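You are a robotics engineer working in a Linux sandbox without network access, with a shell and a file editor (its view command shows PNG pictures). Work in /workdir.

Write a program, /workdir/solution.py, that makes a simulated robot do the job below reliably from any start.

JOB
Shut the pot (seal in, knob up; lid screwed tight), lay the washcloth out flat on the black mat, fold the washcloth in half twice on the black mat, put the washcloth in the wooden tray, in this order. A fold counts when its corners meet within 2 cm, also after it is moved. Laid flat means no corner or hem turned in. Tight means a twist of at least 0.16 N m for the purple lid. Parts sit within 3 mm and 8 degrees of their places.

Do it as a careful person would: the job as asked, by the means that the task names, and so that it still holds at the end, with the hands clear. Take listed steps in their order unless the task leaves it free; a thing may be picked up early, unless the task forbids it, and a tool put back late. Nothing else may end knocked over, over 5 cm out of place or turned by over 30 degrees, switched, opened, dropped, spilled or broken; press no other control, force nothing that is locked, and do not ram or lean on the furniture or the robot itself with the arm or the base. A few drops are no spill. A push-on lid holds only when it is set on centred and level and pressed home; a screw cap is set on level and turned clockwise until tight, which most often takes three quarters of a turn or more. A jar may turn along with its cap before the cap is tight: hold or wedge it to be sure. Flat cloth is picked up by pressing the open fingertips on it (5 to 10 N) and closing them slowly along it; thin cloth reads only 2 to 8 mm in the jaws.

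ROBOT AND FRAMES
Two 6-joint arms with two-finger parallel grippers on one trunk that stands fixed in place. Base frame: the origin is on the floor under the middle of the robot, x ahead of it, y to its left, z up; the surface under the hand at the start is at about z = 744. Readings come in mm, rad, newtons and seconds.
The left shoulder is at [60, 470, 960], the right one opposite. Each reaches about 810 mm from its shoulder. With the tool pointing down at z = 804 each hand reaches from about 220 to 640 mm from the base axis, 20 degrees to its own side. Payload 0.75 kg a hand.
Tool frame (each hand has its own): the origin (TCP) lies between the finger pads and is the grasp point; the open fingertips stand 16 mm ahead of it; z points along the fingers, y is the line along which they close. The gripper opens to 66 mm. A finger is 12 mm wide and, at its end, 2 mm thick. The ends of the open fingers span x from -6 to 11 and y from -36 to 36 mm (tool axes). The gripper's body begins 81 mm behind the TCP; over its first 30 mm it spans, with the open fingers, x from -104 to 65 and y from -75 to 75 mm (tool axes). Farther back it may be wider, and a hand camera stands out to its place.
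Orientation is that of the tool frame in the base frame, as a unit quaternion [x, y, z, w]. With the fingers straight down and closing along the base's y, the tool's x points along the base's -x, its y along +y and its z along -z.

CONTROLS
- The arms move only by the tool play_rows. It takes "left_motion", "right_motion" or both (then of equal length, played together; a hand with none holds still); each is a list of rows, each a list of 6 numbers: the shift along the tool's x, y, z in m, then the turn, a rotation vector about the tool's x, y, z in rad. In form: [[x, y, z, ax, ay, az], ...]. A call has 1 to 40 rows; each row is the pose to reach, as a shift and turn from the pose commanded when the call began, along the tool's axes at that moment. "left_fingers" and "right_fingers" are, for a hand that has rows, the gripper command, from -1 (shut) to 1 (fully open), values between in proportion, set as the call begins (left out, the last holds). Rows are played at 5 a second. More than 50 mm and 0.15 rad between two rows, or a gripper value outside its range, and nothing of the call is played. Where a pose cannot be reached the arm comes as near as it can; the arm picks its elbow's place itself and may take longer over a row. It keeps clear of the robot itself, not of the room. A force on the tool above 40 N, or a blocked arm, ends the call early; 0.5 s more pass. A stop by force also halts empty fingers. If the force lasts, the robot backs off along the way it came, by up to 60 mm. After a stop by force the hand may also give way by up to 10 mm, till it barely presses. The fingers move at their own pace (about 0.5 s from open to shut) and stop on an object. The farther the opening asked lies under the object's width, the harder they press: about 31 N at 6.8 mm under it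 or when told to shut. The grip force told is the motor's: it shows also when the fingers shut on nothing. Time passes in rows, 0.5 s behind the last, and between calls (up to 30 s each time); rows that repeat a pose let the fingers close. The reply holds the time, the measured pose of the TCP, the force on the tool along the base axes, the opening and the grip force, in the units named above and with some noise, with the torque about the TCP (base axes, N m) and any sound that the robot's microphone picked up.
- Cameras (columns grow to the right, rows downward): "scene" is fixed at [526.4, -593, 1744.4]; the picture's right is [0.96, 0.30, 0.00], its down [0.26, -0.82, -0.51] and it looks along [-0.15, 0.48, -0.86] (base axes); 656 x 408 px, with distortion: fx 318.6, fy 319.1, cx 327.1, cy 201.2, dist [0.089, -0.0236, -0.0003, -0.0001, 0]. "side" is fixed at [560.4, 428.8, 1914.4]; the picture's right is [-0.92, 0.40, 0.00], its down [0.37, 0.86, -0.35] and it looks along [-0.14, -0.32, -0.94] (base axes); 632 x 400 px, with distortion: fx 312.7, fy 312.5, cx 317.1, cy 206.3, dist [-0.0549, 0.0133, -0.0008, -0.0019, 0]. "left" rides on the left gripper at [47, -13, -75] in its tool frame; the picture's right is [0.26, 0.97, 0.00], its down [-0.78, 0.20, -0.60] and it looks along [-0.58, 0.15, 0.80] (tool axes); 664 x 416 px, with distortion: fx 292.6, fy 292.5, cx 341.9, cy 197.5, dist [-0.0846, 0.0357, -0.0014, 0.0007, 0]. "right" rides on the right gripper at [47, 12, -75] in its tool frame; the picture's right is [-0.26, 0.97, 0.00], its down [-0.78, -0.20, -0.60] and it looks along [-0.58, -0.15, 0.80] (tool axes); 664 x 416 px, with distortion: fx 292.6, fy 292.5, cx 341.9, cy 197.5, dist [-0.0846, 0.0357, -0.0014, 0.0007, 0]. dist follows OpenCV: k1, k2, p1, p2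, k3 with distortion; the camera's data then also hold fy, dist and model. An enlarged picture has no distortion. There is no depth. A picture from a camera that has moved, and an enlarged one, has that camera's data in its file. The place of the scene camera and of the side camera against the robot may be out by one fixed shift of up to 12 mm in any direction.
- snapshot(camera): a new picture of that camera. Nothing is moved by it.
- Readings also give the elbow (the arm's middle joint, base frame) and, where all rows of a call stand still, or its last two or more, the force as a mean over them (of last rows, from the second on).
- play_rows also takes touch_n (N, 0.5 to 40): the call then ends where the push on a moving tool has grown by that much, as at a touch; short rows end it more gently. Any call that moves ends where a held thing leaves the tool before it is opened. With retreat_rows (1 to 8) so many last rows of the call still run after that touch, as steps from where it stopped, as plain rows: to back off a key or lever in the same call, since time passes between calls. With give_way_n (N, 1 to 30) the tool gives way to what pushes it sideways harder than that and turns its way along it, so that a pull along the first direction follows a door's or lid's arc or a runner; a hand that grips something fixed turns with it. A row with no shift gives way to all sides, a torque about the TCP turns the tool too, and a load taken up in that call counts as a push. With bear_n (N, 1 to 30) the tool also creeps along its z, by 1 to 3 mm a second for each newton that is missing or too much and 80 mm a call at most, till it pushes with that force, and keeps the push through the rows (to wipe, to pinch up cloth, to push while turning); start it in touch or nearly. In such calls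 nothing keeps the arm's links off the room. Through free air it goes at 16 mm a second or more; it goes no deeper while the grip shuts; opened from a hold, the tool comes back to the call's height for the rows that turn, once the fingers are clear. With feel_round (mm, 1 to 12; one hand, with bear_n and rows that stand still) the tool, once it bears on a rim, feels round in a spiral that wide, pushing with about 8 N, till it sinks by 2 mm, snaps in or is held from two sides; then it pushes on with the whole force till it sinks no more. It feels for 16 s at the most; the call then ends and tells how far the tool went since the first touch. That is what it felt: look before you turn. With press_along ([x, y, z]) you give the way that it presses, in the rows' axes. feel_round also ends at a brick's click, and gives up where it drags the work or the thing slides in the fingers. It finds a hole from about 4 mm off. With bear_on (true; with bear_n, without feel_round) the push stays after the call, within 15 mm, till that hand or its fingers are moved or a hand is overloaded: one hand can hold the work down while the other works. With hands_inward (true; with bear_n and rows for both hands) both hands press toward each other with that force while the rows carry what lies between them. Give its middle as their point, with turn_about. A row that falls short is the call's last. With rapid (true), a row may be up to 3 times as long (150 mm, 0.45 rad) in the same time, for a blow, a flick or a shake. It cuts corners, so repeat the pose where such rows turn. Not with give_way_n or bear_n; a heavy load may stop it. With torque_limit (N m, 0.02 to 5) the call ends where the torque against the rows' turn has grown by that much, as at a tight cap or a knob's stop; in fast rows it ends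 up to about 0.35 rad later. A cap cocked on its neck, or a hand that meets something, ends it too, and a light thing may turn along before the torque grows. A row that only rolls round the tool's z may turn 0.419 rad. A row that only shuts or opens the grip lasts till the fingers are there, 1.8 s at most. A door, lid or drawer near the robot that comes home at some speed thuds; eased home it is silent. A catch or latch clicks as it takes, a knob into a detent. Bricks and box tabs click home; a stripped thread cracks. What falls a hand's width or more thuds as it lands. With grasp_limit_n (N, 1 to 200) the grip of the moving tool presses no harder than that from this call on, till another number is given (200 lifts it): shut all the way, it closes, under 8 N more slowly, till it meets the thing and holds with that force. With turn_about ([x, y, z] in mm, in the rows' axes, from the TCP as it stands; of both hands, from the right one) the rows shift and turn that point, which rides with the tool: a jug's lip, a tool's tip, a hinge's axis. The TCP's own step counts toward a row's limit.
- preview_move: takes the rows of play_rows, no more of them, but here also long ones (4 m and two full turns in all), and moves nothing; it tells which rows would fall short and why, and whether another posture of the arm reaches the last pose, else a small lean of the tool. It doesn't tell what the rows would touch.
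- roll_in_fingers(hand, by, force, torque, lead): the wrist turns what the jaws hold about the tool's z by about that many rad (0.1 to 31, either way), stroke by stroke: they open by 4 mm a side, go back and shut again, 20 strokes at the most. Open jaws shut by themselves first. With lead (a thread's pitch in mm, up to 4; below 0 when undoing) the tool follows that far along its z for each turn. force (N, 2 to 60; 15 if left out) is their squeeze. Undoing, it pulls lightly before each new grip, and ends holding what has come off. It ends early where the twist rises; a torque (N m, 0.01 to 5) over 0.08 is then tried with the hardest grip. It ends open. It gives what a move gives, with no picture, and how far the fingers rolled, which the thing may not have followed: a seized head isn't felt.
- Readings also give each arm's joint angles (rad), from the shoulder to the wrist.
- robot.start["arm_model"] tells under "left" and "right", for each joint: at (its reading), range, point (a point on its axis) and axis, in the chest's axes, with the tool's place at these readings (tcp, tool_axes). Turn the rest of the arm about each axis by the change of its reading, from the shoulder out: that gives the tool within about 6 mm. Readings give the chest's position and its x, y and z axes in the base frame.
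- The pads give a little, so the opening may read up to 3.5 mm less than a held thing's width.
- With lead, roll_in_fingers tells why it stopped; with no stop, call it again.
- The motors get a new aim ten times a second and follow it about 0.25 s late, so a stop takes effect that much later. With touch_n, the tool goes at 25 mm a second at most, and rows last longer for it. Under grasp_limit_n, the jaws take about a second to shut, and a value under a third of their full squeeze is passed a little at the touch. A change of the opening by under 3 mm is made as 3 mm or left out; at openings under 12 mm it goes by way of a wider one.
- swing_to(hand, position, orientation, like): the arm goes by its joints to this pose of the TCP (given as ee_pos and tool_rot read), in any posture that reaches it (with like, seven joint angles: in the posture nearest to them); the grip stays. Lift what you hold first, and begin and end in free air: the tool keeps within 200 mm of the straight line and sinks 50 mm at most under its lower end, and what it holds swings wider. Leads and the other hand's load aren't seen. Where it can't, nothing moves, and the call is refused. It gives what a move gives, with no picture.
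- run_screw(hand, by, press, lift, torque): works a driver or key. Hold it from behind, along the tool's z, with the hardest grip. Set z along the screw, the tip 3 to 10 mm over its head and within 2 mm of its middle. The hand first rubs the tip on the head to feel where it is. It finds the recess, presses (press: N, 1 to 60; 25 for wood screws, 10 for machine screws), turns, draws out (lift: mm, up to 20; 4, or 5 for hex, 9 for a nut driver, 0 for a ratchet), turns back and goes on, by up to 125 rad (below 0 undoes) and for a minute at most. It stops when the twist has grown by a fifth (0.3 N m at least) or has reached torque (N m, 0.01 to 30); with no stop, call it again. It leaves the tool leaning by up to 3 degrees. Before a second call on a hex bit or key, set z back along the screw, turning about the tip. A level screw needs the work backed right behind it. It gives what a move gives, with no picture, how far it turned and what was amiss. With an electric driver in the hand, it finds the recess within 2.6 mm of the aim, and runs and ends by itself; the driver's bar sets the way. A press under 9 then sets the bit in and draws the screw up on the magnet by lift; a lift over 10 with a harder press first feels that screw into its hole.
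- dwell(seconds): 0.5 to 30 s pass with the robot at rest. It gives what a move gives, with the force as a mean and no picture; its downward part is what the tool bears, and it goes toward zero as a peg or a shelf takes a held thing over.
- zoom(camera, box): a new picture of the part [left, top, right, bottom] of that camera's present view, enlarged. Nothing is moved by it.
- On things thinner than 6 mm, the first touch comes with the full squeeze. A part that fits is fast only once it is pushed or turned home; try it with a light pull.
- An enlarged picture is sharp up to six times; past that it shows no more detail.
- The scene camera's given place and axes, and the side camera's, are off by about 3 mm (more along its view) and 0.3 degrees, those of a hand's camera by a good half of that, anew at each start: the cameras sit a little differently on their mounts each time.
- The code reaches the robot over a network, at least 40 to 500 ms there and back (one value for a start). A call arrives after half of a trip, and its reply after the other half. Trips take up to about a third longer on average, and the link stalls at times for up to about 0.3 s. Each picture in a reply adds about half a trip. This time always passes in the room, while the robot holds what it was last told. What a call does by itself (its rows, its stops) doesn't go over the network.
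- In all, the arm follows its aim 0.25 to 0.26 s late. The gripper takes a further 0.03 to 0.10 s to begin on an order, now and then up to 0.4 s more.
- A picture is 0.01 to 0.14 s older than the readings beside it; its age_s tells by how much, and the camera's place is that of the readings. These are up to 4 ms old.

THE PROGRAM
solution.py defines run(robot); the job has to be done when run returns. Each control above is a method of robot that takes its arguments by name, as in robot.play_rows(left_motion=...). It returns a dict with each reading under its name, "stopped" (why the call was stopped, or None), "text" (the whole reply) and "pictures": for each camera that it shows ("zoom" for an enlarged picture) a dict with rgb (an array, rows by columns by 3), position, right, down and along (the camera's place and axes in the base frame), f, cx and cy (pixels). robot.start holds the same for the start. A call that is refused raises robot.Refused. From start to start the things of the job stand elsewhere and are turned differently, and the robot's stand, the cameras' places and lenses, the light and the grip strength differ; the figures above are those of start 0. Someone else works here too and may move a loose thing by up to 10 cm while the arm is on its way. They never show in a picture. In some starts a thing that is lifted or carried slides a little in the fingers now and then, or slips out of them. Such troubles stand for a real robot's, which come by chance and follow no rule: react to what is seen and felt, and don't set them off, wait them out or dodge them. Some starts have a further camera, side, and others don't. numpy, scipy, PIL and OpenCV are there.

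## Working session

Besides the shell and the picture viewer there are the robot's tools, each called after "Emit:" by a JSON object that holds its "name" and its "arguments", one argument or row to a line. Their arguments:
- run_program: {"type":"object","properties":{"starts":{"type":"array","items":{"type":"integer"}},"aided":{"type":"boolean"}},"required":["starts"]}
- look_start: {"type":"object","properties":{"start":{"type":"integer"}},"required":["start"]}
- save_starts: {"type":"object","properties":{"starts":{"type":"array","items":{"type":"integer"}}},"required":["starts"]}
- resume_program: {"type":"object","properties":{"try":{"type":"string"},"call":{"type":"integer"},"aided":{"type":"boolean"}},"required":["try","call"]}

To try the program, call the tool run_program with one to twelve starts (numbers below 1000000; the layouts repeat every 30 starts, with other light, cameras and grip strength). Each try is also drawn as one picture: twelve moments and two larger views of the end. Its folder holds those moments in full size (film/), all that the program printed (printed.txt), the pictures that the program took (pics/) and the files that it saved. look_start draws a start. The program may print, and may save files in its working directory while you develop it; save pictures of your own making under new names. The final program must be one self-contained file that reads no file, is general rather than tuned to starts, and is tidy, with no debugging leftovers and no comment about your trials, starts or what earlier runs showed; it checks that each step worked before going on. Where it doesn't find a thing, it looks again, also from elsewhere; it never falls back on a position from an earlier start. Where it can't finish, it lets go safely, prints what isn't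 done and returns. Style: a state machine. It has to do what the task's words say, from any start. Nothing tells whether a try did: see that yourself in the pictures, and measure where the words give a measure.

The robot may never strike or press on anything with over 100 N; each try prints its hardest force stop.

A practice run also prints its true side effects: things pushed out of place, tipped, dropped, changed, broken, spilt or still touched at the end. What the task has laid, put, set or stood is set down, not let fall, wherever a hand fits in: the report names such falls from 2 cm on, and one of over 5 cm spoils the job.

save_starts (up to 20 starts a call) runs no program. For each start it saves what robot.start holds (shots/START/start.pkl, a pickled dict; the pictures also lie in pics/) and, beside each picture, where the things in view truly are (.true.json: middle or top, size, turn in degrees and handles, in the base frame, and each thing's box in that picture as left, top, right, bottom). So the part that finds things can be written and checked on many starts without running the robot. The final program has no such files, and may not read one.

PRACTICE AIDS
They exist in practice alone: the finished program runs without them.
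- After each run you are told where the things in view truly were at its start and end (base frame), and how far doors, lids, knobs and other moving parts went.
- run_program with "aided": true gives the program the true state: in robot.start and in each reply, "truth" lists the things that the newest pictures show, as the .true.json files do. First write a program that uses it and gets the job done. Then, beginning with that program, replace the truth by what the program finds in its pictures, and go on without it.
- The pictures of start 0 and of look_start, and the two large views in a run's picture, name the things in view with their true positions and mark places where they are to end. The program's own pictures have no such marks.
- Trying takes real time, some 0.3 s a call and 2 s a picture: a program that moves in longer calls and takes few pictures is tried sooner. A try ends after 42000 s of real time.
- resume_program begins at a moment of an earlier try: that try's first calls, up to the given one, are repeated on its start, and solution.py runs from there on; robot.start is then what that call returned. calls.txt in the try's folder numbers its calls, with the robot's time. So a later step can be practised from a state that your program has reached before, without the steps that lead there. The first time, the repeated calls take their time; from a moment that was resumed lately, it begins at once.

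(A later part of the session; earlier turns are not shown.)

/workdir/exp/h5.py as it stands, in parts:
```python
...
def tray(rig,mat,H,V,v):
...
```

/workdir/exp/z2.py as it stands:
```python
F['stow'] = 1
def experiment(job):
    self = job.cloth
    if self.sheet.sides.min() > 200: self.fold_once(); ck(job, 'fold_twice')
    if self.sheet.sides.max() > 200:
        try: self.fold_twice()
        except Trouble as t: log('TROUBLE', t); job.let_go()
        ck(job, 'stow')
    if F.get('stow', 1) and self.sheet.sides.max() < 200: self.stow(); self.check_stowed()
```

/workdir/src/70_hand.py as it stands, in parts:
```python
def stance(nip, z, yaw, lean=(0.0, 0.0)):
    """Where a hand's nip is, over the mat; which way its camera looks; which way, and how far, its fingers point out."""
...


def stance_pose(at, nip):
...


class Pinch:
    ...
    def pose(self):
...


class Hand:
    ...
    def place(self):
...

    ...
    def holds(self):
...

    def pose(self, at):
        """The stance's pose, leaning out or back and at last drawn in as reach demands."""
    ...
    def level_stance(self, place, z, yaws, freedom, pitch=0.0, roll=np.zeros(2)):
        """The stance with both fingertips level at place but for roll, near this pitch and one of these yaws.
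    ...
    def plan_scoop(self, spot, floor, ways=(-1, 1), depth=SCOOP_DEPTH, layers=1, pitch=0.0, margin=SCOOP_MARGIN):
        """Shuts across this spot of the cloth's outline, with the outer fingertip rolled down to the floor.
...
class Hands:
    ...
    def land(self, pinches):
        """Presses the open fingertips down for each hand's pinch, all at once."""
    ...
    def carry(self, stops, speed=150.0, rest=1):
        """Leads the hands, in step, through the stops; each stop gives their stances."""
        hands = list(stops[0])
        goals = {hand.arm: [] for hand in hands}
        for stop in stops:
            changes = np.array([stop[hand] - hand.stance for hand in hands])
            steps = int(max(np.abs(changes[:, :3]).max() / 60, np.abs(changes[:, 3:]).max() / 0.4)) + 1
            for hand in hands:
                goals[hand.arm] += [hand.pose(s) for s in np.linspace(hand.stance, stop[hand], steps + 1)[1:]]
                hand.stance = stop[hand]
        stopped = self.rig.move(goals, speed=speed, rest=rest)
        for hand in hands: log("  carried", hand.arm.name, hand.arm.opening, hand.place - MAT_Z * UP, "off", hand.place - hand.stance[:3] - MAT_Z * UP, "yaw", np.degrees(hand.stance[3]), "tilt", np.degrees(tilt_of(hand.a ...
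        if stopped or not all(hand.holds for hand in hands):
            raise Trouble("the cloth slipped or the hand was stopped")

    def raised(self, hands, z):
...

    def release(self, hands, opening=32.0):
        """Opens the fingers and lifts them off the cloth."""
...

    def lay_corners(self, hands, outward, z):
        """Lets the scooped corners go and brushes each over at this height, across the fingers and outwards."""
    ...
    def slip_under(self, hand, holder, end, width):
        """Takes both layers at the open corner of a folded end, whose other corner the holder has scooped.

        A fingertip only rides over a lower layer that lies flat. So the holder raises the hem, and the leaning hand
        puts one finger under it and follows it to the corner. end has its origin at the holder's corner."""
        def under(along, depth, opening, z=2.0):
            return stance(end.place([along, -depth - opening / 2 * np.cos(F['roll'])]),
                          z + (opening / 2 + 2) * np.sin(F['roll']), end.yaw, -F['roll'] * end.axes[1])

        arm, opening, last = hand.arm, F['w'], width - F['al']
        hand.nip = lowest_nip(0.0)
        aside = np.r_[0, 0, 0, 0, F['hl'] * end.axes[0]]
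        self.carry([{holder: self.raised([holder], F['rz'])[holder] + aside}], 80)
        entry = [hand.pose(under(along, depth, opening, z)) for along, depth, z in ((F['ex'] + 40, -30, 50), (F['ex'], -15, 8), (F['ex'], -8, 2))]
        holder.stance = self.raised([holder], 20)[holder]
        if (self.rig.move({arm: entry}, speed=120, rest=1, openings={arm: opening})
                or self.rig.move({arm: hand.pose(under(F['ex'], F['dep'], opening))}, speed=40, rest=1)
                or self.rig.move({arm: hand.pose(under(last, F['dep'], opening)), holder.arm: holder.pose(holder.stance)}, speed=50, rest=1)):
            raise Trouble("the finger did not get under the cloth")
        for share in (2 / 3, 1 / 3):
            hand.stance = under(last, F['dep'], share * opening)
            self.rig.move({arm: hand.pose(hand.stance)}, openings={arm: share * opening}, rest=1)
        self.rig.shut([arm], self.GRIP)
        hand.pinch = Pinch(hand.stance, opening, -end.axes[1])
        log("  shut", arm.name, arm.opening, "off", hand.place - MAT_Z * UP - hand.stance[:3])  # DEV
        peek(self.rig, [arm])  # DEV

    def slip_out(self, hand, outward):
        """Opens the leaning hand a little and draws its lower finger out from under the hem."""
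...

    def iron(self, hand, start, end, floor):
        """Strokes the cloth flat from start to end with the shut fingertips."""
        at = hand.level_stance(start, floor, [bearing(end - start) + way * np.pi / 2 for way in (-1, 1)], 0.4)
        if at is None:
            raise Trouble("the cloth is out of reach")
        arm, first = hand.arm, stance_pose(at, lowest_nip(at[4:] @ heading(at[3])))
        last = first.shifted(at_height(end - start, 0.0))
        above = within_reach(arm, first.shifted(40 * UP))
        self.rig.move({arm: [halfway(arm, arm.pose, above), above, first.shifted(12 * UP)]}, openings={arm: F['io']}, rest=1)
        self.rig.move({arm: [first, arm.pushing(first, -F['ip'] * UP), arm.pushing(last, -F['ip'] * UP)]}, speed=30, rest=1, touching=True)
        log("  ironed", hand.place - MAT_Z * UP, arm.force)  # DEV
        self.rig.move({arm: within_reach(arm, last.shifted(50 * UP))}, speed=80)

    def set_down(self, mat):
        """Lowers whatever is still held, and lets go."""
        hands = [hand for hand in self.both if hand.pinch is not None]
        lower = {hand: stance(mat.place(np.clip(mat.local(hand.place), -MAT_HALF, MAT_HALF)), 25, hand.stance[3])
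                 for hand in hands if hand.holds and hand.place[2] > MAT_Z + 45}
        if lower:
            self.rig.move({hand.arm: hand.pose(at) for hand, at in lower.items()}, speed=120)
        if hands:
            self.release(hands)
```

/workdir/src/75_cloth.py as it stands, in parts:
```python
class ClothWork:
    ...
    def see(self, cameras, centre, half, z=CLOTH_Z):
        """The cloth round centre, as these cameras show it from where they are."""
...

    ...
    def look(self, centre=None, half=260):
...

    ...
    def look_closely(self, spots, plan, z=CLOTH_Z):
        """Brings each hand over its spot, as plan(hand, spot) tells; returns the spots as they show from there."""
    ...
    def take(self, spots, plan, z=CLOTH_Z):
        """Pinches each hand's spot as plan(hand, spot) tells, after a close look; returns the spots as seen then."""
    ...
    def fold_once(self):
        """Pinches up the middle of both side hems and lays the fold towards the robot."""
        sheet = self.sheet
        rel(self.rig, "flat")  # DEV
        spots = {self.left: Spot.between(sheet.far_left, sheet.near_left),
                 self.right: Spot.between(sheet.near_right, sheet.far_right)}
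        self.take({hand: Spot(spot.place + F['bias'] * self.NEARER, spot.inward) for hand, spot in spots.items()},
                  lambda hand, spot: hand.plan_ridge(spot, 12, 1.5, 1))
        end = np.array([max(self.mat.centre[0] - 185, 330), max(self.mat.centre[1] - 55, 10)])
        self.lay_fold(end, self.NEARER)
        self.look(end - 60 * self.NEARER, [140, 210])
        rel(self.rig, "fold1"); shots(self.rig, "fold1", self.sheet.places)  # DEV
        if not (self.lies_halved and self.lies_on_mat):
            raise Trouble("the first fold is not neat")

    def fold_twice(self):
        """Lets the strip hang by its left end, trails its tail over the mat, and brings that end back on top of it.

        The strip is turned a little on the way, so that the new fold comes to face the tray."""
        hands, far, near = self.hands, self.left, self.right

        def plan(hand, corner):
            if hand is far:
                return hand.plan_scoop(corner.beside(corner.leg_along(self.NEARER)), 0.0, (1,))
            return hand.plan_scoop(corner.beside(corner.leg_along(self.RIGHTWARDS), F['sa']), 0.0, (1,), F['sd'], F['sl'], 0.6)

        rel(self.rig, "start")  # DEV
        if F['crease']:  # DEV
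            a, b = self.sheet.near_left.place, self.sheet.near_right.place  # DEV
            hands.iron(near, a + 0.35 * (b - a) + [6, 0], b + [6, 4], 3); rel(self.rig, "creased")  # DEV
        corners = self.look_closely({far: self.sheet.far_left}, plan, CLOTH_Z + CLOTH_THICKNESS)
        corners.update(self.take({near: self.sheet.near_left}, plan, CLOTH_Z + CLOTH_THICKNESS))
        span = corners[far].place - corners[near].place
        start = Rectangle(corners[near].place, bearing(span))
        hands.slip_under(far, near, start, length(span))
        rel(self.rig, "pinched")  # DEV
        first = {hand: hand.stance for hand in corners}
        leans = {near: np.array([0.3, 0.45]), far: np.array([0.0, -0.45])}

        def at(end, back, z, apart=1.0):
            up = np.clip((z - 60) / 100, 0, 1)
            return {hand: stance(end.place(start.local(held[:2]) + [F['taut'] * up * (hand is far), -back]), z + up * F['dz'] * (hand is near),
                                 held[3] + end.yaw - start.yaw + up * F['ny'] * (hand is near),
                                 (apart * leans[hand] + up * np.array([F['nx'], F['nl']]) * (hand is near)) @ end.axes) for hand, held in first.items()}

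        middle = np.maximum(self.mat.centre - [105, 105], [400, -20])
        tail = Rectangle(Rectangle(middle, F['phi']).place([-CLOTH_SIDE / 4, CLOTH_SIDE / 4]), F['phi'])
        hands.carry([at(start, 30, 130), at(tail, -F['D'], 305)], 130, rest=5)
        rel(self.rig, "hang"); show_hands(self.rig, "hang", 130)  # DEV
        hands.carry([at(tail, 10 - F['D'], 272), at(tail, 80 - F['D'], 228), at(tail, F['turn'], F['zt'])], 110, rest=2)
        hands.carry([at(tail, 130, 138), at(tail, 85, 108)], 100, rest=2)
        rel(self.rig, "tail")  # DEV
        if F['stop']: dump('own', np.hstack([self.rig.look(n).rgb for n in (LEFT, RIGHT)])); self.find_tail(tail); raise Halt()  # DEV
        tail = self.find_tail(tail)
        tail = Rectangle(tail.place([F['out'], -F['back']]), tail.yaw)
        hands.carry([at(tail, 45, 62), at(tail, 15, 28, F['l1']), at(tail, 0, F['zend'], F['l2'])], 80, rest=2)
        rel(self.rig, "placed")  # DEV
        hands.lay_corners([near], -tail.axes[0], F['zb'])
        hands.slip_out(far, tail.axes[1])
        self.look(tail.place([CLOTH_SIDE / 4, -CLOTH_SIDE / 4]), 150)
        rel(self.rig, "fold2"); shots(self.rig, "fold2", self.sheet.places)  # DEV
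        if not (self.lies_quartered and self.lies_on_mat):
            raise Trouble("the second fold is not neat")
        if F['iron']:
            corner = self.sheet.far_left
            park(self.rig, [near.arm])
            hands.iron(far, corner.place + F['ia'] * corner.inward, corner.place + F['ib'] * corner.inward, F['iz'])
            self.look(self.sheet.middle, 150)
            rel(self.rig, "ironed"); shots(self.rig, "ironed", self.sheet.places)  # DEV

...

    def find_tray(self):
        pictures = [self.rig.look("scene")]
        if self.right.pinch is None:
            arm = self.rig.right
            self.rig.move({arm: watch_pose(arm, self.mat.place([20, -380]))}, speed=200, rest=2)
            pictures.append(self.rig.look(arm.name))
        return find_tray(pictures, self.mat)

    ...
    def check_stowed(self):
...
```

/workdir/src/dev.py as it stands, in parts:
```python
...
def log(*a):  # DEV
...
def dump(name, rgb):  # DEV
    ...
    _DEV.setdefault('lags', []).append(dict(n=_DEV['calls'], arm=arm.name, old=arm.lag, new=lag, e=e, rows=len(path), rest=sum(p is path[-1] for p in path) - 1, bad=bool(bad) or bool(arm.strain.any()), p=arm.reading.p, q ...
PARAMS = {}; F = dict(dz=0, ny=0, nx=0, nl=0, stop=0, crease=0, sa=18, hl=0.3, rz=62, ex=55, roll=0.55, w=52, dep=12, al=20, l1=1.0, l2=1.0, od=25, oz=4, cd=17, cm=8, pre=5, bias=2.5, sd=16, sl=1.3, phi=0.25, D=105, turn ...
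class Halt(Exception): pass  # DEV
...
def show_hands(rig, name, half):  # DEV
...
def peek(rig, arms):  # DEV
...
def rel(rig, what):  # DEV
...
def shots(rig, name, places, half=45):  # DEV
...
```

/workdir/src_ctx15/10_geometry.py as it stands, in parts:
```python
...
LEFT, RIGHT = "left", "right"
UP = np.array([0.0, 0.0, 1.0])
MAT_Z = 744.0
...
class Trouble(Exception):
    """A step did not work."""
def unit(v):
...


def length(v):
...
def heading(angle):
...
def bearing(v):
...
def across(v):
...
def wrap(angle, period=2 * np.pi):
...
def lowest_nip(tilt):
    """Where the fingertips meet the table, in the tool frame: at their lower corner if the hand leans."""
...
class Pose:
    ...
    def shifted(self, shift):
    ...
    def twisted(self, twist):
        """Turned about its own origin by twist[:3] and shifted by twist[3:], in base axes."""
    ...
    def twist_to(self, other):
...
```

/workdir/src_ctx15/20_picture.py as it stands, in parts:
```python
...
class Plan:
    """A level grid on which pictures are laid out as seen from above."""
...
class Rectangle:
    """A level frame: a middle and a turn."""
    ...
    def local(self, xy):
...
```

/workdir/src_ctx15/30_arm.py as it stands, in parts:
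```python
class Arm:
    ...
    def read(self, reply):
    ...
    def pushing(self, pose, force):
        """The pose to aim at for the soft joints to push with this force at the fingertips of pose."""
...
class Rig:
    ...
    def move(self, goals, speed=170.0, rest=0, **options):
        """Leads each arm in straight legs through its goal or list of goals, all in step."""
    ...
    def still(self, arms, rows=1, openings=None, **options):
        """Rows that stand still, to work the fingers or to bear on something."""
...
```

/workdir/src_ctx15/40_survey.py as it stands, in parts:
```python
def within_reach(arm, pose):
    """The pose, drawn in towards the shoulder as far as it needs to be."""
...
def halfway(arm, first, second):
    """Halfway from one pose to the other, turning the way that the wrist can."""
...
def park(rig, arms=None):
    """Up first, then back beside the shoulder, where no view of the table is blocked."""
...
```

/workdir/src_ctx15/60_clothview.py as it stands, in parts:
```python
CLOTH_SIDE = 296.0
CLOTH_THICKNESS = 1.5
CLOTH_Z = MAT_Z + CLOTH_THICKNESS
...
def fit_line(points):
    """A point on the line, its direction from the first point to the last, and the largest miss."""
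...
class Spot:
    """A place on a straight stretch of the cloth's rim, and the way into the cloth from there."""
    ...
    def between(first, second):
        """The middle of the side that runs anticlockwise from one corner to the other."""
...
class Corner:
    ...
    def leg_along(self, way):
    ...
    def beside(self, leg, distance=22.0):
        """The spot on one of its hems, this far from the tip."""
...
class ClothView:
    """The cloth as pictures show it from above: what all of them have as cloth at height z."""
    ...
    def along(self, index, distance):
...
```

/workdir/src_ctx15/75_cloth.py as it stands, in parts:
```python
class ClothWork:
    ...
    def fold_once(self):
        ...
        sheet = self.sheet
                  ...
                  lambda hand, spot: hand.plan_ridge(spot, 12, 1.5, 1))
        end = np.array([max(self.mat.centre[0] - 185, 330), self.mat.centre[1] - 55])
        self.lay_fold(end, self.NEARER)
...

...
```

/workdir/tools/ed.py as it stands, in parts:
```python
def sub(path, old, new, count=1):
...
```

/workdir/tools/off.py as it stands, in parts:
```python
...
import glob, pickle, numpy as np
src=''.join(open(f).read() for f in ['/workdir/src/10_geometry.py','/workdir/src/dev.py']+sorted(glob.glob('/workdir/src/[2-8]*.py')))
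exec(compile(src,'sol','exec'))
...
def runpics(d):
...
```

View /workdir/viz/a.png

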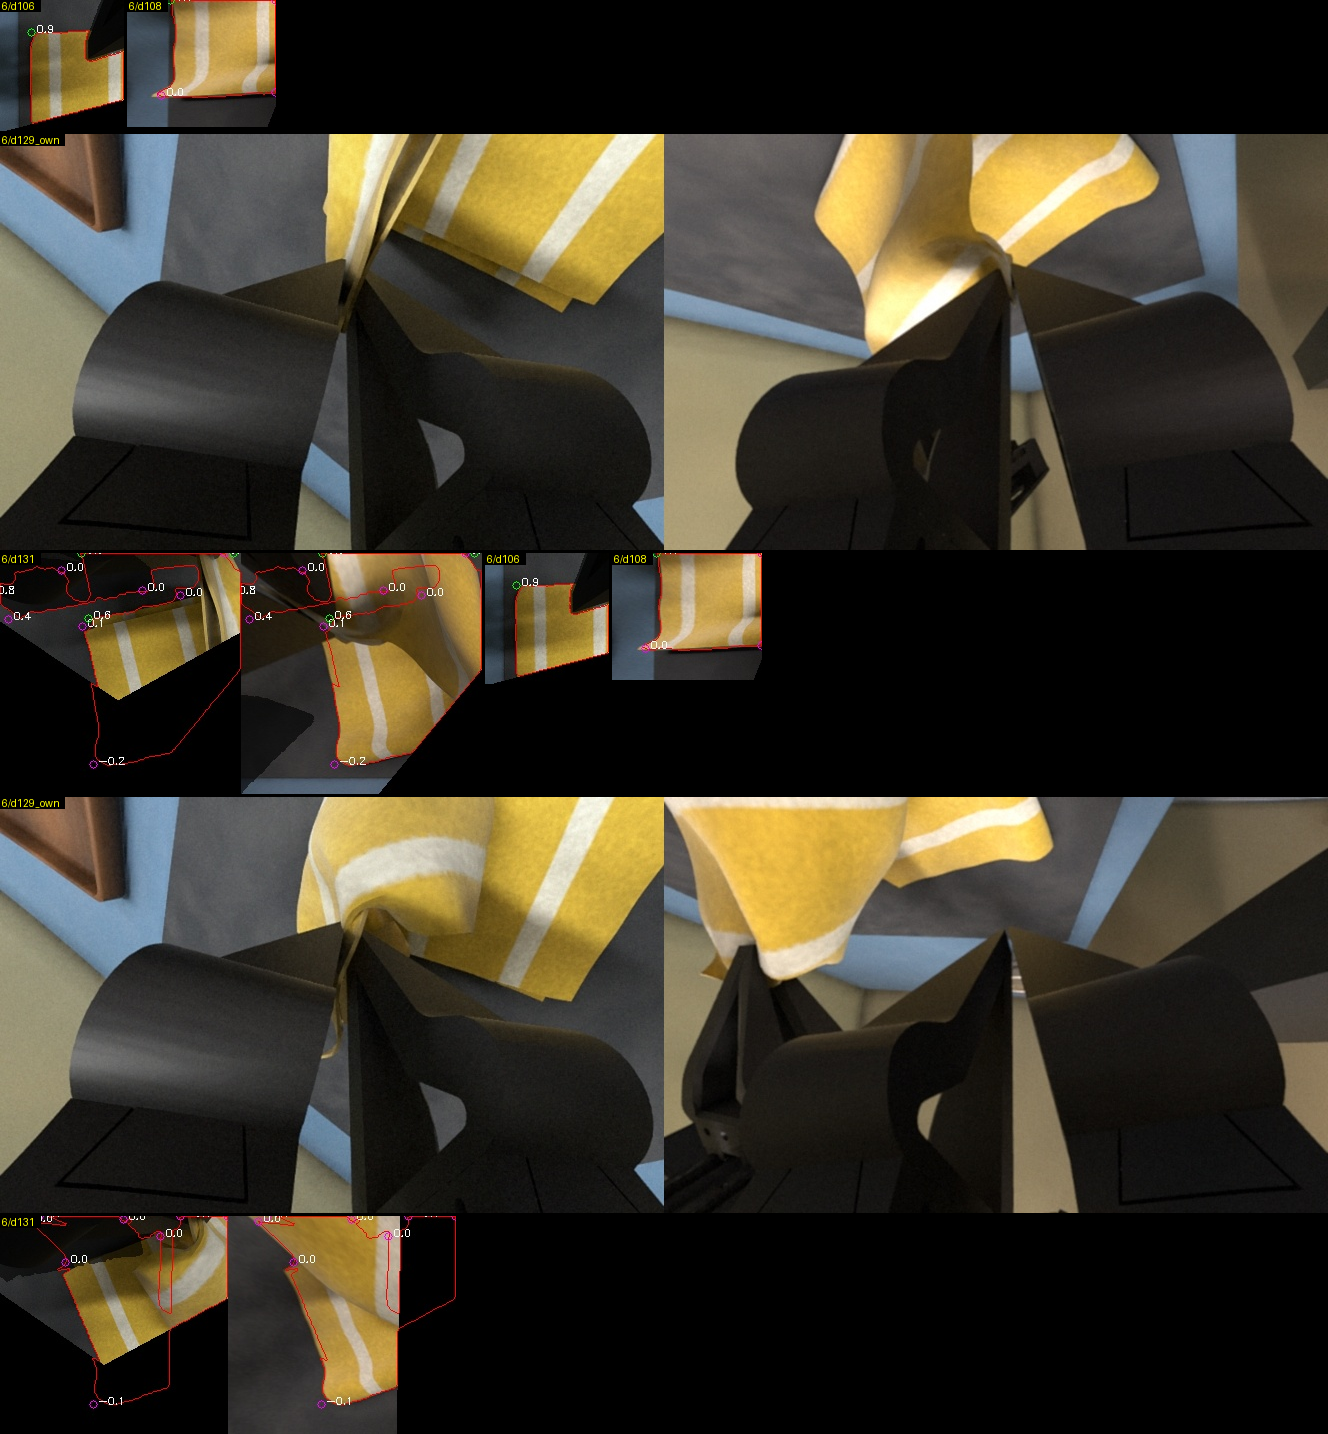

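```bash
cd /workdir && cp -r src src_ctx16 && cat tools/ed.py && PYTHONPATH=tools python3 - <<'E'
from ed import *
sub(H, """        stopped = self.rig.move(goals, speed=speed, rest=rest)
""", """        stopped = self.rig.move(goals, speed=speed, rest=rest, openings=dict.fromkeys(goals, 0), grasp_limit_n=200)
""")
sub(H, """        aside = np.r_[0, 0, 0, 0, F['hl'] * end.axes[0]]
        self.carry([{holder: self.raised([holder], F['rz'])[holder] + aside}], 80)
""", """        self.carry([{holder: stance(holder.stance, F['rz'], holder.stance[3], [F['hl'], F['hp']] @ end.axes)}], 80)
""")
s=open(H).read()
a=s.index("    def iron(self, hand"); b=s.index("    def set_down(self, mat)")
s=s[:a]+'''    def pat(self, hand, place, way):
        """Presses the cloth flat at place with the shut fingertips."""
        at = hand.level_stance(place, F['iz'], [bearing(way) + side * np.pi / 2 for side in (-1, 1)], 0.4)
        if at is None:
            raise Trouble("the cloth is out of reach")
        arm, goal = hand.arm, stance_pose(at, lowest_nip(at[4:] @ heading(at[3])))
        above = within_reach(arm, goal.shifted(40 * UP))
        self.rig.move({arm: [halfway(arm, arm.pose, above), above, goal.shifted(18 * UP)]}, openings={arm: F['io']}, rest=1)
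        self.rig.move({arm: [goal, arm.pushing(goal, -F['ip'] * UP)]}, speed=30, rest=2, touching=True)
        log("  patted", hand.place - MAT_Z * UP, arm.force)  # DEV
        self.rig.move({arm: [goal.shifted(15 * UP), above]}, speed=80)

'''+s[b:]
open(H,'w').write(s)
s=open(C).read()
a=s.index("    def fold_twice(self)"); b=s.index("    def find_tray(self)")
s=s[:a]+'''    def fold_twice(self):
        """Lets the strip hang by its left end, trails its tail over the mat, and brings that end back on top of it.

        The strip is turned a little on the way, so that the new fold comes to face the tray."""
        hands, far, near = self.hands, self.left, self.right

        def plan(hand, corner):
            if hand is far:
                return hand.plan_scoop(corner.beside(corner.leg_along(self.NEARER)), 0.0, (1,))
            spot = corner.beside(corner.leg_along(self.RIGHTWARDS), F['sa'] + 6 * self.misses)
            return hand.plan_scoop(spot, 0.0, (1,), F['sd'] + 2 * self.misses, F['sl'], F['sp'])

        rel(self.rig, "start")  # DEV
        corners = self.look_closely({far: self.sheet.far_left}, plan, CLOTH_Z + CLOTH_THICKNESS)
        corners.update(self.take({near: self.sheet.near_left}, plan, CLOTH_Z + CLOTH_THICKNESS))
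        span = corners[far].place - corners[near].place
        start = Rectangle(corners[far].place, bearing(span))
        hands.slip_under(far, near, Rectangle(corners[near].place, start.yaw), length(span))
        rel(self.rig, "pinched")  # DEV
        first = {hand: hand.stance for hand in corners}

        def at(end, back, z, lean=0.45):
            """The held end, this far back from where end has its open corner."""
            sag = {far: 0.0, near: F['dz'] * np.clip((z - 60) / 100, 0, 1)}
            leans = {far: np.array([0.0, -lean]), near: np.array([0.3, 0.45])}
            return {hand: stance(end.place(start.local(held[:2]) - [0, back]), z + sag[hand],
                                 held[3] + end.yaw - start.yaw, leans[hand] @ end.axes) for hand, held in first.items()}

        middle = np.maximum(self.mat.centre - [105, 105], [400, -20])
        tail = Rectangle(Rectangle(middle, F['phi']).place([CLOTH_SIDE / 4, CLOTH_SIDE / 4]), F['phi'])
        hands.carry([at(start, 30, 130), at(tail, -F['D'], 305)], 130, rest=5)
        rel(self.rig, "hang"); show_hands(self.rig, "hang", 130)  # DEV
        hands.carry([at(tail, 10 - F['D'], 272), at(tail, 80 - F['D'], 228), at(tail, F['turn'], F['zt'])], 110, rest=2)
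        hands.carry([at(tail, 130, 138), at(tail, 85, 108)], 100, rest=2)
        rel(self.rig, "tail")  # DEV
        dump('own', np.hstack([self.rig.look(n).rgb for n in (LEFT, RIGHT)]))  # DEV
        tail = self.find_tail(tail)
        if F['stop']: raise Halt()  # DEV
        tail = Rectangle(tail.place([F['out'], -F['back']]), tail.yaw)
        hands.carry([at(tail, 45, 62), at(tail, 15, 28, F['l1']), at(tail, 0, F['zend'], F['l2'])], 80, rest=2)
        rel(self.rig, "placed")  # DEV
        hands.lay_corners([near], -tail.axes[0], F['zb'])
        hands.slip_out(far, tail.axes[1])
        self.look(tail.place([-CLOTH_SIDE / 4, -CLOTH_SIDE / 4]), 150)
        rel(self.rig, "fold2"); shots(self.rig, "fold2", self.sheet.places)  # DEV
        if not (self.lies_quartered and self.lies_on_mat):
            raise Trouble("the second fold is not neat")
        if F['iron']:
            corner = self.sheet.far_left
            park(self.rig, [near.arm])
            hands.pat(far, corner.place + F['ia'] * corner.inward, corner.inward)
            self.look(self.sheet.middle, 150)
            rel(self.rig, "ironed"); shots(self.rig, "ironed", self.sheet.places)  # DEV

    def find_tail(self, tail):
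        """The open corner of the strip's tail, midway between the tips of its two layers.

        The left hand sees it from under the end that it holds."""
        view = self.see([LEFT], tail.place([-15, -15]), 110, CLOTH_Z + CLOTH_THICKNESS)
        corners = [corner for corner in view.corners
                   if length(corner.place - tail.centre) < 75 and corner.inward @ unit(-tail.axes.sum(axis=0)) > 0.75]
        if not corners:
            log("TAIL not seen")  # DEV
            return tail
        rough = max(corners, key=lambda corner: corner.place @ tail.axes.sum(axis=0))
        hem, edge = (fit_line(view.along(rough.index, way * np.arange(18, reach, 2)))[1] for way, reach in ((1, 44), (-1, 70)))
        yaw = bearing(across(edge) - 0.5 * hem)
        near = view.along(rough.index, np.arange(-36, 37, 2))
        tips = [near[np.argmax(near @ heading(yaw + slant))] for slant in (0.3, np.pi / 2 - 0.3)]
        log("TAIL off plan", tail.local(np.mean(tips, axis=0)), "turn", np.degrees(wrap(np.array([bearing(across(edge)), bearing(-hem)]) - tail.yaw)), "notch", tips[1] - tips[0], "at", np.mean(tips, axis=0))  # DEV
        return Rectangle(np.mean(tips, axis=0), tail.yaw + np.clip(wrap(yaw - tail.yaw), -0.25, 0.25))

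'''+s[b:]
s=s.replace("max(self.mat.centre[1] - 55, 10)])","self.mat.centre[1] - 55])")
open(C,'w').write(s)
s=open('src/dev.py').read()
import re
a=s.index("F = dict("); b=s.index("  # DEV",a)
s=s[:a]+"F = dict(dz=-12, stop=0, sa=16, sp=0.0, hp=0.75, hl=0.3, rz=62, ex=55, roll=0.55, w=52, dep=12, al=25, l1=0.65, l2=0.8, od=25, oz=4, cd=17, cm=8, pre=5, bias=2.5, sd=16, sl=1.3, phi=0.25, D=105, turn=150, zt=160, back=5, out=9, zend=13, zb=11, ro=14, sz=12, so=24, iron=0, io=0, ip=4, ia=10, iz=5)"+s[b:]
open('src/dev.py','w').write(s)
E
echo "['159', dict(iron=1), dict(iron=1)]" > queue.txt; ./mk 'skip_pot=1,peek=1,checkpoints=1,queue=1' exp/z2.py; grep -h "" runs/121_start24/ck.idx runs/099_start6/ck.idx | cut -c1-40
```

```text
def sub(path, old, new, count=1):
    s = open(path).read(); assert old in s, (path, old[:60]); open(path, 'w').write(s.replace(old, new, count))
def cut(path, start, end, new=''):
    s = open(path).read(); a = s.index(start); b = s.index(end, a) if end else len(s); open(path, 'w').write(s[:a] + new + s[b:])
G, PIC, A, SV, RD, PT, V, T, H, C, M = ('/workdir/src/%s.py' % n for n in '10_geometry 20_picture 30_arm 40_survey 50_rounds 55_pot 60_clothview 62_tray 70_hand 75_cloth 90_main'.split())
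('110_fold_twice', 169.9, [304.6, 171.3,
('144_stow', 209.8, [293.8, 107.1, 1149.
('021_find_cloth', 24.1, [286.4, 447.1, 
('027_judge_cloth', 29.8, [424.6, 395.7,
('028_trail', 31.0, [424.6, 395.6, 1165.
('043_stretch', 66.2, [582.1, 125.9, 776
('066_lay', 106.5, [365.1, -38.3, 759.9,
('077_judge_cloth', 132.5, [340.5, 147.5
('078_fold_once', 133.7, [340.6, 147.5, 
('103_fold_twice', 166.2, [303.6, 168.6,
('127_find_cloth', 200.1, [474.4, 45.8, 
('134_judge_cloth', 205.2, [470.1, 51.0,
('135_trail', 206.3, [470.2, 51.2, 863.4
('139_find_cloth', 209.5, [470.7, 50.7, 
('146_judge_cloth', 218.7, [300.5, 169.1
('147_trail', 219.9, [300.6, 168.9, 1159
('164_find_cloth', 257.2, [446.9, 19.4, 
('171_judge_cloth', 266.6, [303.2, 126.0
('172_trail', 267.8, [303.3, 125.9, 1139
('177_find_cloth', 275.9, [286.3, 447.3,
('184_judge_cloth', 284.9, [303.2, 123.9
('185_trail', 286.1, [303.3, 123.8, 1140
('200_stretch', 321.4, [564.9, 114.5, 77
('220_find_cloth', 356.6, [315.3, 147.6,
('227_judge_cloth', 365.8, [409.8, 152.4
('228_trail', 367.0, [409.8, 152.3, 1106
('243_stretch', 403.9, [288.9, 447.0, 10
('266_lay', 449.8, [604.2, 131.2, 777.1,
('276_judge_cloth', 474.5, [340.0, 146.6
```

Emit:
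{"name": "resume_program", "arguments": {
  "try": "121_start24",
  "call": 110,
  "aided": true
}}

```text
start 24: the program ran to its end; ended at 272 s after 84 calls; force stops 0; side effects: none; picture: runs/159_start24/film.png
truly, at the start (base frame, mm): body butter pot middle [332.0, 393.0, 766.0], turned -32.0 degrees; white seal middle [302.0, 480.0, 746.0], turned 97.0 degrees; purple lid middle [416.0, 602.0, 750.0], turned 58.0 degrees; washcloth middle [567.0, 470.0, 764.0], its own corners [[575.0, 477.0, 741.0], [606.0, 374.0, 748.0], [503.0, 510.0, 741.0], [573.0, 600.0, 745.0]], 23% lying open; black mat top [490.0, 100.0, 744.0], turned -90.0 degrees; cloth tray top [522.0, -302.0, 746.0], turned -96.0 degrees
truly, at the end (base frame, mm): body butter pot middle [332.0, 393.0, 766.0], turned -32.0 degrees; white seal middle [302.0, 480.0, 746.0], turned 97.0 degrees; purple lid middle [416.0, 602.0, 750.0], turned 58.0 degrees; washcloth middle [460.0, -292.0, 750.0], its own corners [[526.0, -222.0, 749.0], [529.0, -226.0, 747.0], [553.0, -253.0, 757.0], [536.0, -225.0, 748.0]], 28% lying open; black mat top [490.0, 100.0, 744.0], turned -90.0 degrees; cloth tray top [522.0, -302.0, 746.0], turned -96.0 degrees; wooden tray middle [522.0, -302.0, 754.0], turned -96.0 degrees
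EXC
```

```bash
cd /workdir && ./sh 0.8 'peek|own|fold2|ironed|stowed' 159; tail -20 runs/159*/log.txt | cut -c1-200
```

```text
== runs/159_start24/
[110 170s] VAR 0 {'iron': 1}
[111 170s] REL start BR [458,-103,9] TR-BR [-3,1,-8] BL [464,191,10] TL-BL [-1,2,-9]
[118 184s]   shut right 2.2 moved [ 7.1 -0.2  1.7] roll 7.47 [-4.4 -7.8  8.2]
[126 195s]   shut left 2.5 off [-1.  -3.3  1.5]
[128 195s] REL pinched BR [456,-97,9] TR-BR [-3,0,-8] BL [452,182,29] TL-BL [0,1,-5]
[130 200s] REL hang BR [447,149,32] TR-BR [-4,13,-5] BL [419,173,322] TL-BL [0,1,-5]
[134 206s] REL tail BR [450,81,1] TR-BR [-3,3,5] BL [462,-8,121] TL-BL [-1,1,-4]
[137 206s] TAIL not seen
[139 210s] REL placed BR [450,81,1] TR-BR [-3,3,5] BL [455,74,35] TL-BL [0,-1,-5] BL-BR [5,-7,34] ALL 35.1 xy 13.6
[148 221s] REL fold2 BR [450,81,1] TR-BR [-6,8,2] BL [453,81,19] TL-BL [2,2,-17] BL-BR [3,0,18] ALL 20.0 xy 12.5
[161 235s] REL ironed BR [450,81,1] TR-BR [-6,8,2] BL [456,82,12] TL-BL [-1,1,-10] BL-BR [6,1,11] ALL 16.6 xy 13.9
[175 251s]   shut right 3.2 moved [8.5 7.6 4.7] roll 10.53 [-1.8 -5.6  9.2]
[177 251s] REL clamped BR [450,81,1] TR-BR [-5,6,2] BL [485,57,10] TL-BL [-28,26,-8] BL-BR [35,-24,9] ALL 50.5 xy 50.0
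[181 259s] REL in tray BR [519,-227,3] TR-BR [-3,5,2] BL [544,-256,11] TL-BL [-18,30,-7] BL-BR [25,-29,8] ALL 44.5 xy 44.0
[190 271s] REL stowed BR [519,-226,3] TR-BR [-3,4,2] BL [543,-253,13] TL-BL [-17,28,-9] BL-BR [24,-27,10] ALL 41.9 xy 41.1
    raise Trouble("the folds have come apart")
<run_path>.Trouble: the folds have come apart
[179 253s] tray [ 512.7 -303.7] -6.0 1.35
[180 259s]   carried right 2.5 [ 451.5 -354.9   14.3] off [-0.1  3.7  2.3] yaw -6.0 tilt 1.04
[181 259s] REL in tray BR [519,-227,3] TR-BR [-3,5,2] BL [544,-256,11] TL-BL [-18,30,-7] BL-BR [25,-29,8] ALL 44.5 xy 44.0
[186 269s] view area 0.26 []
[186 269s] cloth [[516, -222, 5], [519, -226, 3], [543, -253, 13], [526, -225, 4]] open 0.28 top 21.0 pairs 34 all 42
[186 269s] sheet [ 450.  -299.3] sides [176.8 143.1 146.7 133. ] fill 1.063 gaps [5.5 2.9 4.7 1.6] shown 1.0 turn -9.16 scores [0.0, 0.3, -0.2, -0.1]
[189 271s] tray [ 512.7 -303.7] -6.0 1.08
[190 271s] REL stowed BR [519,-226,3] TR-BR [-3,4,2] BL [543,-253,13] TL-BL [-17,28,-9] BL-BR [24,-27,10] ALL 41.9 xy 41.1
[194 271s] Traceback (most recent call last):
  File "solution.py", line 246, in dev_run
    if 'experiment' in globals(): return experiment(job)  # DEV
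                                         ~~~~~~~~~~^^^^^
  File "solution.py", line 2285, in experiment
    if F.get('stow', 1) and self.sheet.sides.max() < 200: self.stow(); self.check_stowed()
                                                                       ~~~~~~~~~~~~~~~~~^^
  File "solution.py", line 2118, in check_stowed
    raise Trouble("the folds have come apart")
<run_path>.Trouble: the folds have come apart

[194 271s] real seconds 219.63
```

View /workdir/viz/a.png

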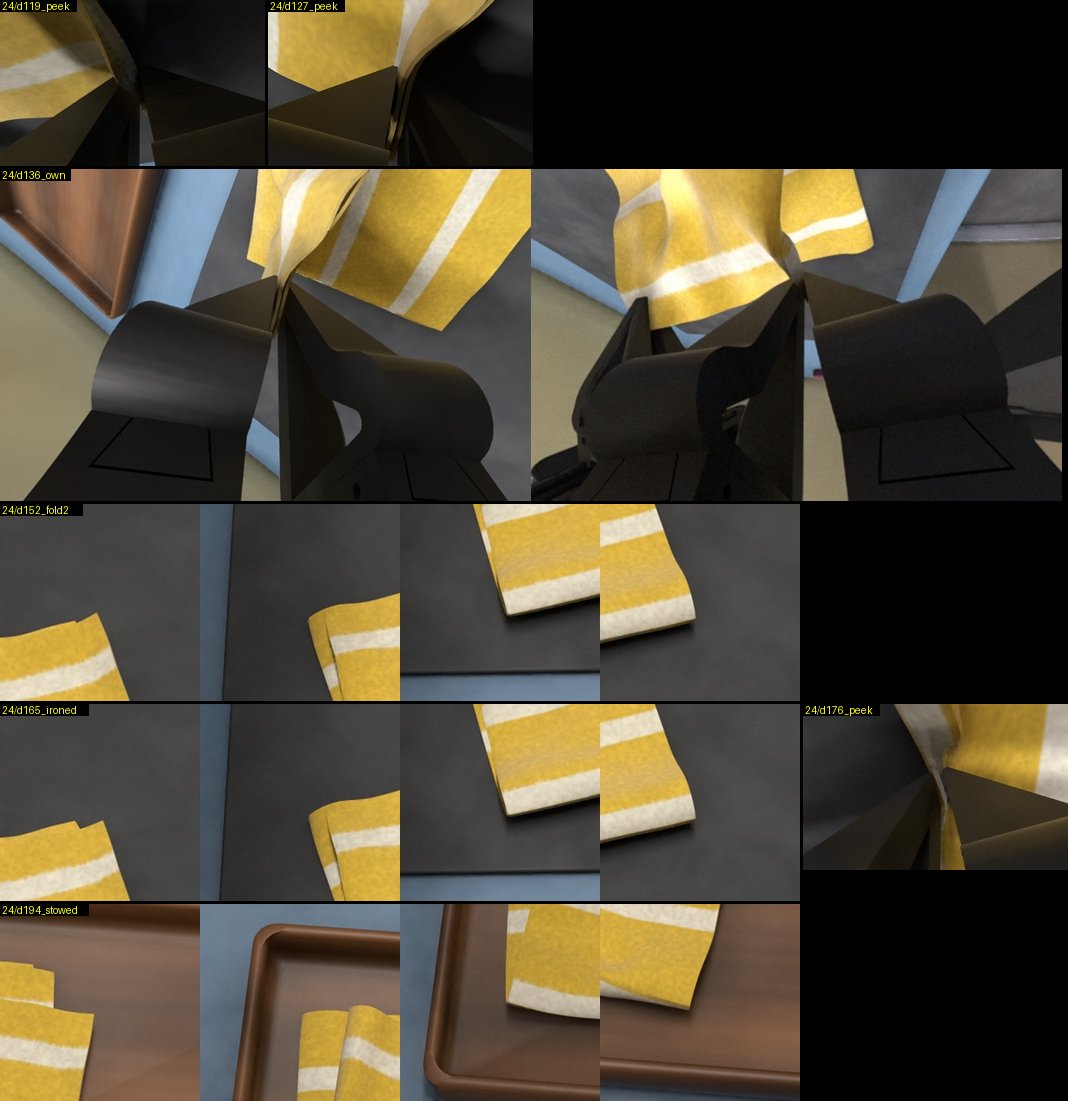

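```bash
cd /workdir; G='REL\|shut\|landed\|cloth \|patted\|close' W=210 ./lg 149 159 | grep -A14 'REL fold2'; cat runs/159*/ck.idx | cut -c1-30; ls runs/159*/ runs/159*/film; cat exp/s2.py
```

```text
[147 221s] REL fold2 BR [427,67,1] TR-BR [-2,5,4] BL [415,77,18] TL-BL [2,2,-15] BL-BR [-12,10,17] ALL 23.1 xy 15.6
[158 232s]   close look right [408.3 -81.9] [ 0.8 -2. ] err [ -18.1 -151.1]
[160 236s]   landed right [407.5 -79.7   2.8] off [1.1 1.9 1.3] yaw 20.86 lean [-3.7  9.6] roll 10.15 [-5.7 -7.7 12.2]
[161 238s]   shut right 4.3 moved [1.4 4.6 0.5] roll 9.91 [-5.5 -8.5 10.8]
[162 238s] cloth [[427, 70, 5], [427, 67, 1], [421, 70, 15], [420, 75, 5]] open 0.25 top 20.0 pairs 11 all 16
[163 238s] REL clamped BR [427,67,1] TR-BR [0,3,4] BL [421,70,15] TL-BL [-1,5,-10] BL-BR [-6,3,14] ALL 15.5 xy 10.6
[167 246s] REL in tray BR [525,-232,3] TR-BR [0,2,4] BL [520,-220,15] TL-BL [2,-1,-9] BL-BR [-5,12,12] ALL 17.7 xy 13.0
[172 251s] cloth [[525, -230, 7], [525, -232, 3], [520, -221, 15], [522, -220, 6]] open 0.27 top 19.0 pairs 9 all 17
[176 253s] REL stowed BR [525,-232,3] TR-BR [0,2,4] BL [520,-221,15] TL-BL [2,1,-9] BL-BR [-5,11,12] ALL 17.0 xy 12.4
== runs/159_start24/
[111 170s] REL start BR [458,-103,9] TR-BR [-3,1,-8] BL [464,191,10] TL-BL [-1,2,-9]
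[113 174s] cloth [[455, -102, 1], [458, -103, 9], [464, 191, 10], [463, 193, 1]] open 0.52 top 12.0 pairs 9 all 296
[113 174s]   close look left [465.  194.1] [ 2.2 -0.9] err [3. 2.]
[115 178s]   close look right [322.6 195.2] [-1.6  2.5] err [-142.2    4.5]
[117 182s]   landed right [325.1 181.5   1.5] off [-1.1  2.4  1.1] yaw 81.69 lean [10.3 36.1] roll 7.04 [ -5.6 -10.1  10.2]
--
[148 221s] REL fold2 BR [450,81,1] TR-BR [-6,8,2] BL [453,81,19] TL-BL [2,2,-17] BL-BR [3,0,18] ALL 20.0 xy 12.5
[155 230s]   patted [452.   81.2   4.9] [-2.2  1.1  4.2]
[160 235s] cloth [[444, 89, 3], [450, 81, 1], [456, 82, 12], [455, 83, 2]] open 0.27 top 20.0 pairs 10 all 17
[161 235s] REL ironed BR [450,81,1] TR-BR [-6,8,2] BL [456,82,12] TL-BL [-1,1,-10] BL-BR [6,1,11] ALL 16.6 xy 13.9
[172 246s]   close look right [420.7 -69.5] [ 1.  -3.8] err [ -28.5 -154.5]
[174 250s]   landed right [420.6 -68.9   2.8] off [2.1 2.5 1.3] yaw 14.2 lean [-2.5 10. ] roll 9.97 [-8.  -9.8 13.5]
[175 251s]   shut right 3.2 moved [8.5 7.6 4.7] roll 10.53 [-1.8 -5.6  9.2]
[176 251s] cloth [[445, 87, 3], [450, 81, 1], [485, 57, 10], [457, 83, 2]] open 0.27 top 34.0 pairs 39 all 50
[177 251s] REL clamped BR [450,81,1] TR-BR [-5,6,2] BL [485,57,10] TL-BL [-28,26,-8] BL-BR [35,-24,9] ALL 50.5 xy 50.0
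[181 259s] REL in tray BR [519,-227,3] TR-BR [-3,5,2] BL [544,-256,11] TL-BL [-18,30,-7] BL-BR [25,-29,8] ALL 44.5 xy 44.0
[186 269s] cloth [[516, -222, 5], [519, -226, 3], [543, -253, 13], [526, -225, 4]] open 0.28 top 21.0 pairs 34 all 42
[190 271s] REL stowed BR [519,-226,3] TR-BR [-3,4,2] BL [543,-253,13] TL-BL [-17,28,-9] BL-BR [24,-27,10] ALL 41.9 xy 41.1
('166_stow', 237.0, [301.8, 16
runs/159_start24/:
calls.txt
ck.idx
ck_166_stow.pkl
d113_view.jpg
d115_view.jpg
d119_peek.jpg
d127_peek.jpg
d131_hang.jpg
d136_own.jpg
d137_view.jpg
d147_view.jpg
d152_fold2.jpg
d160_view.jpg
d165_ironed.jpg
d172_view.jpg
d176_peek.jpg
d186_view.jpg
d194_stowed.jpg
film
film.png
lags.pkl
log.txt
pics
pics.pkl
printed.txt
solution.py

runs/159_start24/film:
00_169s.png
01_179s.png
02_190s.png
03_200s.png
04_212s.png
05_224s.png
06_239s.png
07_253s.png
08_253s.png
09_269s.png
10_270s.png
11_272s.png
F.update(mode='scoop', cd=17, cl=3.0, cm=8, cp=6, pre=5, ch=45, sz=12, cw=52, dir=2.1)
def experiment(job):
    self = job.cloth; rig = job.rig
    hand, hands, sheet = self.right, self.hands, self.sheet
    rel(rig, 'start')
    park(self.rig, [self.rig.left])
    self.tray = self.find_tray()
    if F['mode'] == 'scoop':
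        def plan(hand, spot):
            hand.SCOOP_MARGIN = F['cm']
            p = hand.plan_scoop(spot, 0.0, (-1,), F['cd'], F['cl']); p.press = F['cp']; p.draw = unit(p.draw) * F['pre']
            return p
        spot = self.look_closely({hand: Spot.between(sheet.near_right, sheet.far_right)}, plan, CLOTH_Z + 3)[hand]
        p = plan(hand, spot); hands.land({hand: p}); log('  landed', hand.place - p.stance[:3] - MAT_Z * UP, hand.arm.force)
        peek(rig, [hand.arm]); hand.pinch, hand.nip = p, p.nip
        goal = hand.arm.pushing(p.pose.shifted(unit(p.draw) * p.opening / 2 + 2 * UP), -p.press * UP)
        rig.move({hand.arm: goal}, speed=200, rest=4, openings={hand.arm: 0}, touching=True, grasp_limit_n=30)
        log('  moved', hand.place - p.stance[:3] - MAT_Z * UP, hand.arm.force, 'shut', hand.arm.opening)
        hand.stance = np.r_[hand.place - MAT_Z * UP, p.stance[3:]]; peek(rig, [hand.arm])
        way = self.tray.yaw - np.pi / 2; reach = 74 - F['cd'] + 4; yaw = self.tray.yaw
    else:
        def plan(hand, corner):
            landing = hand.level_stance(corner.place + F['cd'] * corner.inward, 0.0, [bearing(corner.inward)], 0.1)
            return Pinch(landing, F['cw'], corner.inward)
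        spot = self.take({hand: sheet.near_right}, plan, CLOTH_Z + 3)[hand]
        way = self.tray.yaw - F['dir']; reach = 105 - F['cd']; yaw = wrap(way + np.pi)
    rel(self.rig, "clamped")
    first = hand.stance; out = heading(way)
    hands.carry([{hand: first + np.r_[d * out, z, 0, 0, 0]} for d, z in ((5, 15), (40, 36))], 80)
    rel(rig, 'lifted')
    end = self.tray.place([np.clip(self.tray.local(first[:2])[0], -55, 55), 0]) + reach * out
    def at(back, z): return {hand: stance(end - back * out, z, yaw)}
    hands.carry([at(210, F['ch']), at(110, F['ch']), at(35, 35), at(0, F['sz'])], 90, rest=2)
    rel(rig, 'in tray')
    hands.release([hand], 24)
    try: self.check_stowed()
    except Trouble as t: log('TROUBLE', t); rel(rig, 'end')
```

```bash
cd /workdir && cat > exp/s5.py <<'E'
F.update(steps=(0,), lead=0.0, cp=6, cl=3.0, pin=0, drag=1, rise=0)
def experiment(job):
    self = job.cloth; rig = job.rig
    hand, hands, sheet = self.right, self.hands, self.sheet
    rel(rig, 'start')
    park(self.rig, [self.rig.left])
    self.tray = self.find_tray()
    def plan(hand, spot):
        p = hand.plan_scoop(spot, 0.0, (-1,), F['cd'], F['cl'], margin=F['cm']); p.PRESS = F['cp']; p.way = unit(p.draw); p.draw = p.draw * 0
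        return p
    spot = self.look_closely({hand: Spot.between(sheet.near_right, sheet.far_right)}, plan, CLOTH_Z + 3)[hand]
    p = plan(hand, spot); hands.land({hand: p}); log('  landed', hand.place - p.stance[:3] - MAT_Z * UP, hand.arm.force)
    peek(rig, [hand.arm]); hand.pinch, hand.nip = p, p.nip; arm = hand.arm; rel(rig, 'landed')
    for w in F['steps']:
        d = (p.opening - max(w, 4)) / 2 + F['lead']
        rig.move({arm: arm.pushing(p.pose.shifted(p.way * d + F['rise'] * UP * d / 10), -p.PRESS * UP)}, speed=30, rest=1, touching=True)
        log('  drawn', d, hand.place - p.stance[:3] - MAT_Z * UP, arm.force); peek(rig, [arm]); rel(rig, 'drawn')
        aim = arm.reading.twisted(arm.strain)
        rig.still([arm], 3, {arm: w}, grasp_limit_n=30 if w == 0 else 200); arm.strain = arm.reading.twist_to(aim)
        log('  shut', arm.opening, hand.place - p.stance[:3] - MAT_Z * UP, arm.force); peek(rig, [arm]); rel(rig, 'closed')
    hand.stance = first = np.r_[hand.place - MAT_Z * UP, p.stance[3:]]
    if not F['drag']: return
    hands.carry([{hand: first + np.r_[-distance * spot.inward, z, 0, 0, 0]} for distance, z in ((5, 15), (40, 36))], 80)
    end = self.tray.place([np.clip(self.tray.local(first[:2])[0], -55, 55), F['cd'] - CLOTH_SIDE / 4 - 4])
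    def at(back, z): return {hand: stance(end + back * self.tray.axes[1], z, self.tray.yaw)}
    hands.carry([at(210, 45), at(110, 45), at(35, 35), at(0, F['sz'])], 90, rest=2)
    rel(self.rig, "in tray")
    hands.release([hand], F['so'])
    try: self.check_stowed()
    except Trouble as t: log('TROUBLE', t); rel(rig, 'end')
E
echo "['160', dict(), dict(steps=(18.5,12,0)), dict(cd=24, steps=(22,12,0)), dict(cd=12,steps=(12,0))]" > queue.txt; ./mk 'skip_pot=1,peek=1,checkpoints=1,queue=1' exp/s5.py
cat > /tmp/t.py <<'E'
import sys; sys.path.insert(0,'tools')
from off import *
P=runpics('runs/159_start24'); p=P[137]
tail = Rectangle(Rectangle([400,-5], .25).place([74,74]), .25)
v=ClothView(Plan(tail.place([-15,-15]),110,1.0),[p],CLOTH_Z+1.5)
print(tail.centre,[(c.place,c.inward) for c in v.corners]); cv2.imwrite('viz/b.png',cv2.resize(v.image[...,::-1],None,fx=2,fy=2))
E
python3 /tmp/t.py
```

```text
view area 0.16 []
[453.4  85. ] [(array([552.5,  -7.1]), array([-0.9, -0.5]))]
```

Emit:
{"name": "resume_program", "arguments": {
  "try": "159_start24",
  "call": 166,
  "aided": true
}}

```text
start 24: the program ran to its end; ended at 270 s after 33 calls; force stops 0; side effects: none; picture: runs/160_start24/film.png
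truly, at the start (base frame, mm): body butter pot middle [332.0, 393.0, 766.0], turned -32.0 degrees; white seal middle [302.0, 480.0, 746.0], turned 97.0 degrees; purple lid middle [416.0, 602.0, 750.0], turned 58.0 degrees; washcloth middle [567.0, 470.0, 764.0], its own corners [[575.0, 477.0, 741.0], [606.0, 374.0, 748.0], [503.0, 510.0, 741.0], [573.0, 600.0, 745.0]], 23% lying open; black mat top [490.0, 100.0, 744.0], turned -90.0 degrees; cloth tray top [522.0, -302.0, 746.0], turned -96.0 degrees
truly, at the end (base frame, mm): body butter pot middle [332.0, 393.0, 766.0], turned -32.0 degrees; white seal middle [302.0, 480.0, 746.0], turned 97.0 degrees; purple lid middle [416.0, 602.0, 750.0], turned 58.0 degrees; washcloth middle [455.0, -285.0, 750.0], its own corners [[521.0, -216.0, 749.0], [523.0, -218.0, 747.0], [531.0, -219.0, 758.0], [531.0, -219.0, 748.0]], 27% lying open; black mat top [490.0, 100.0, 744.0], turned -90.0 degrees; cloth tray top [522.0, -302.0, 746.0], turned -96.0 degrees; wooden tray middle [522.0, -302.0, 754.0], turned -96.0 degrees
```

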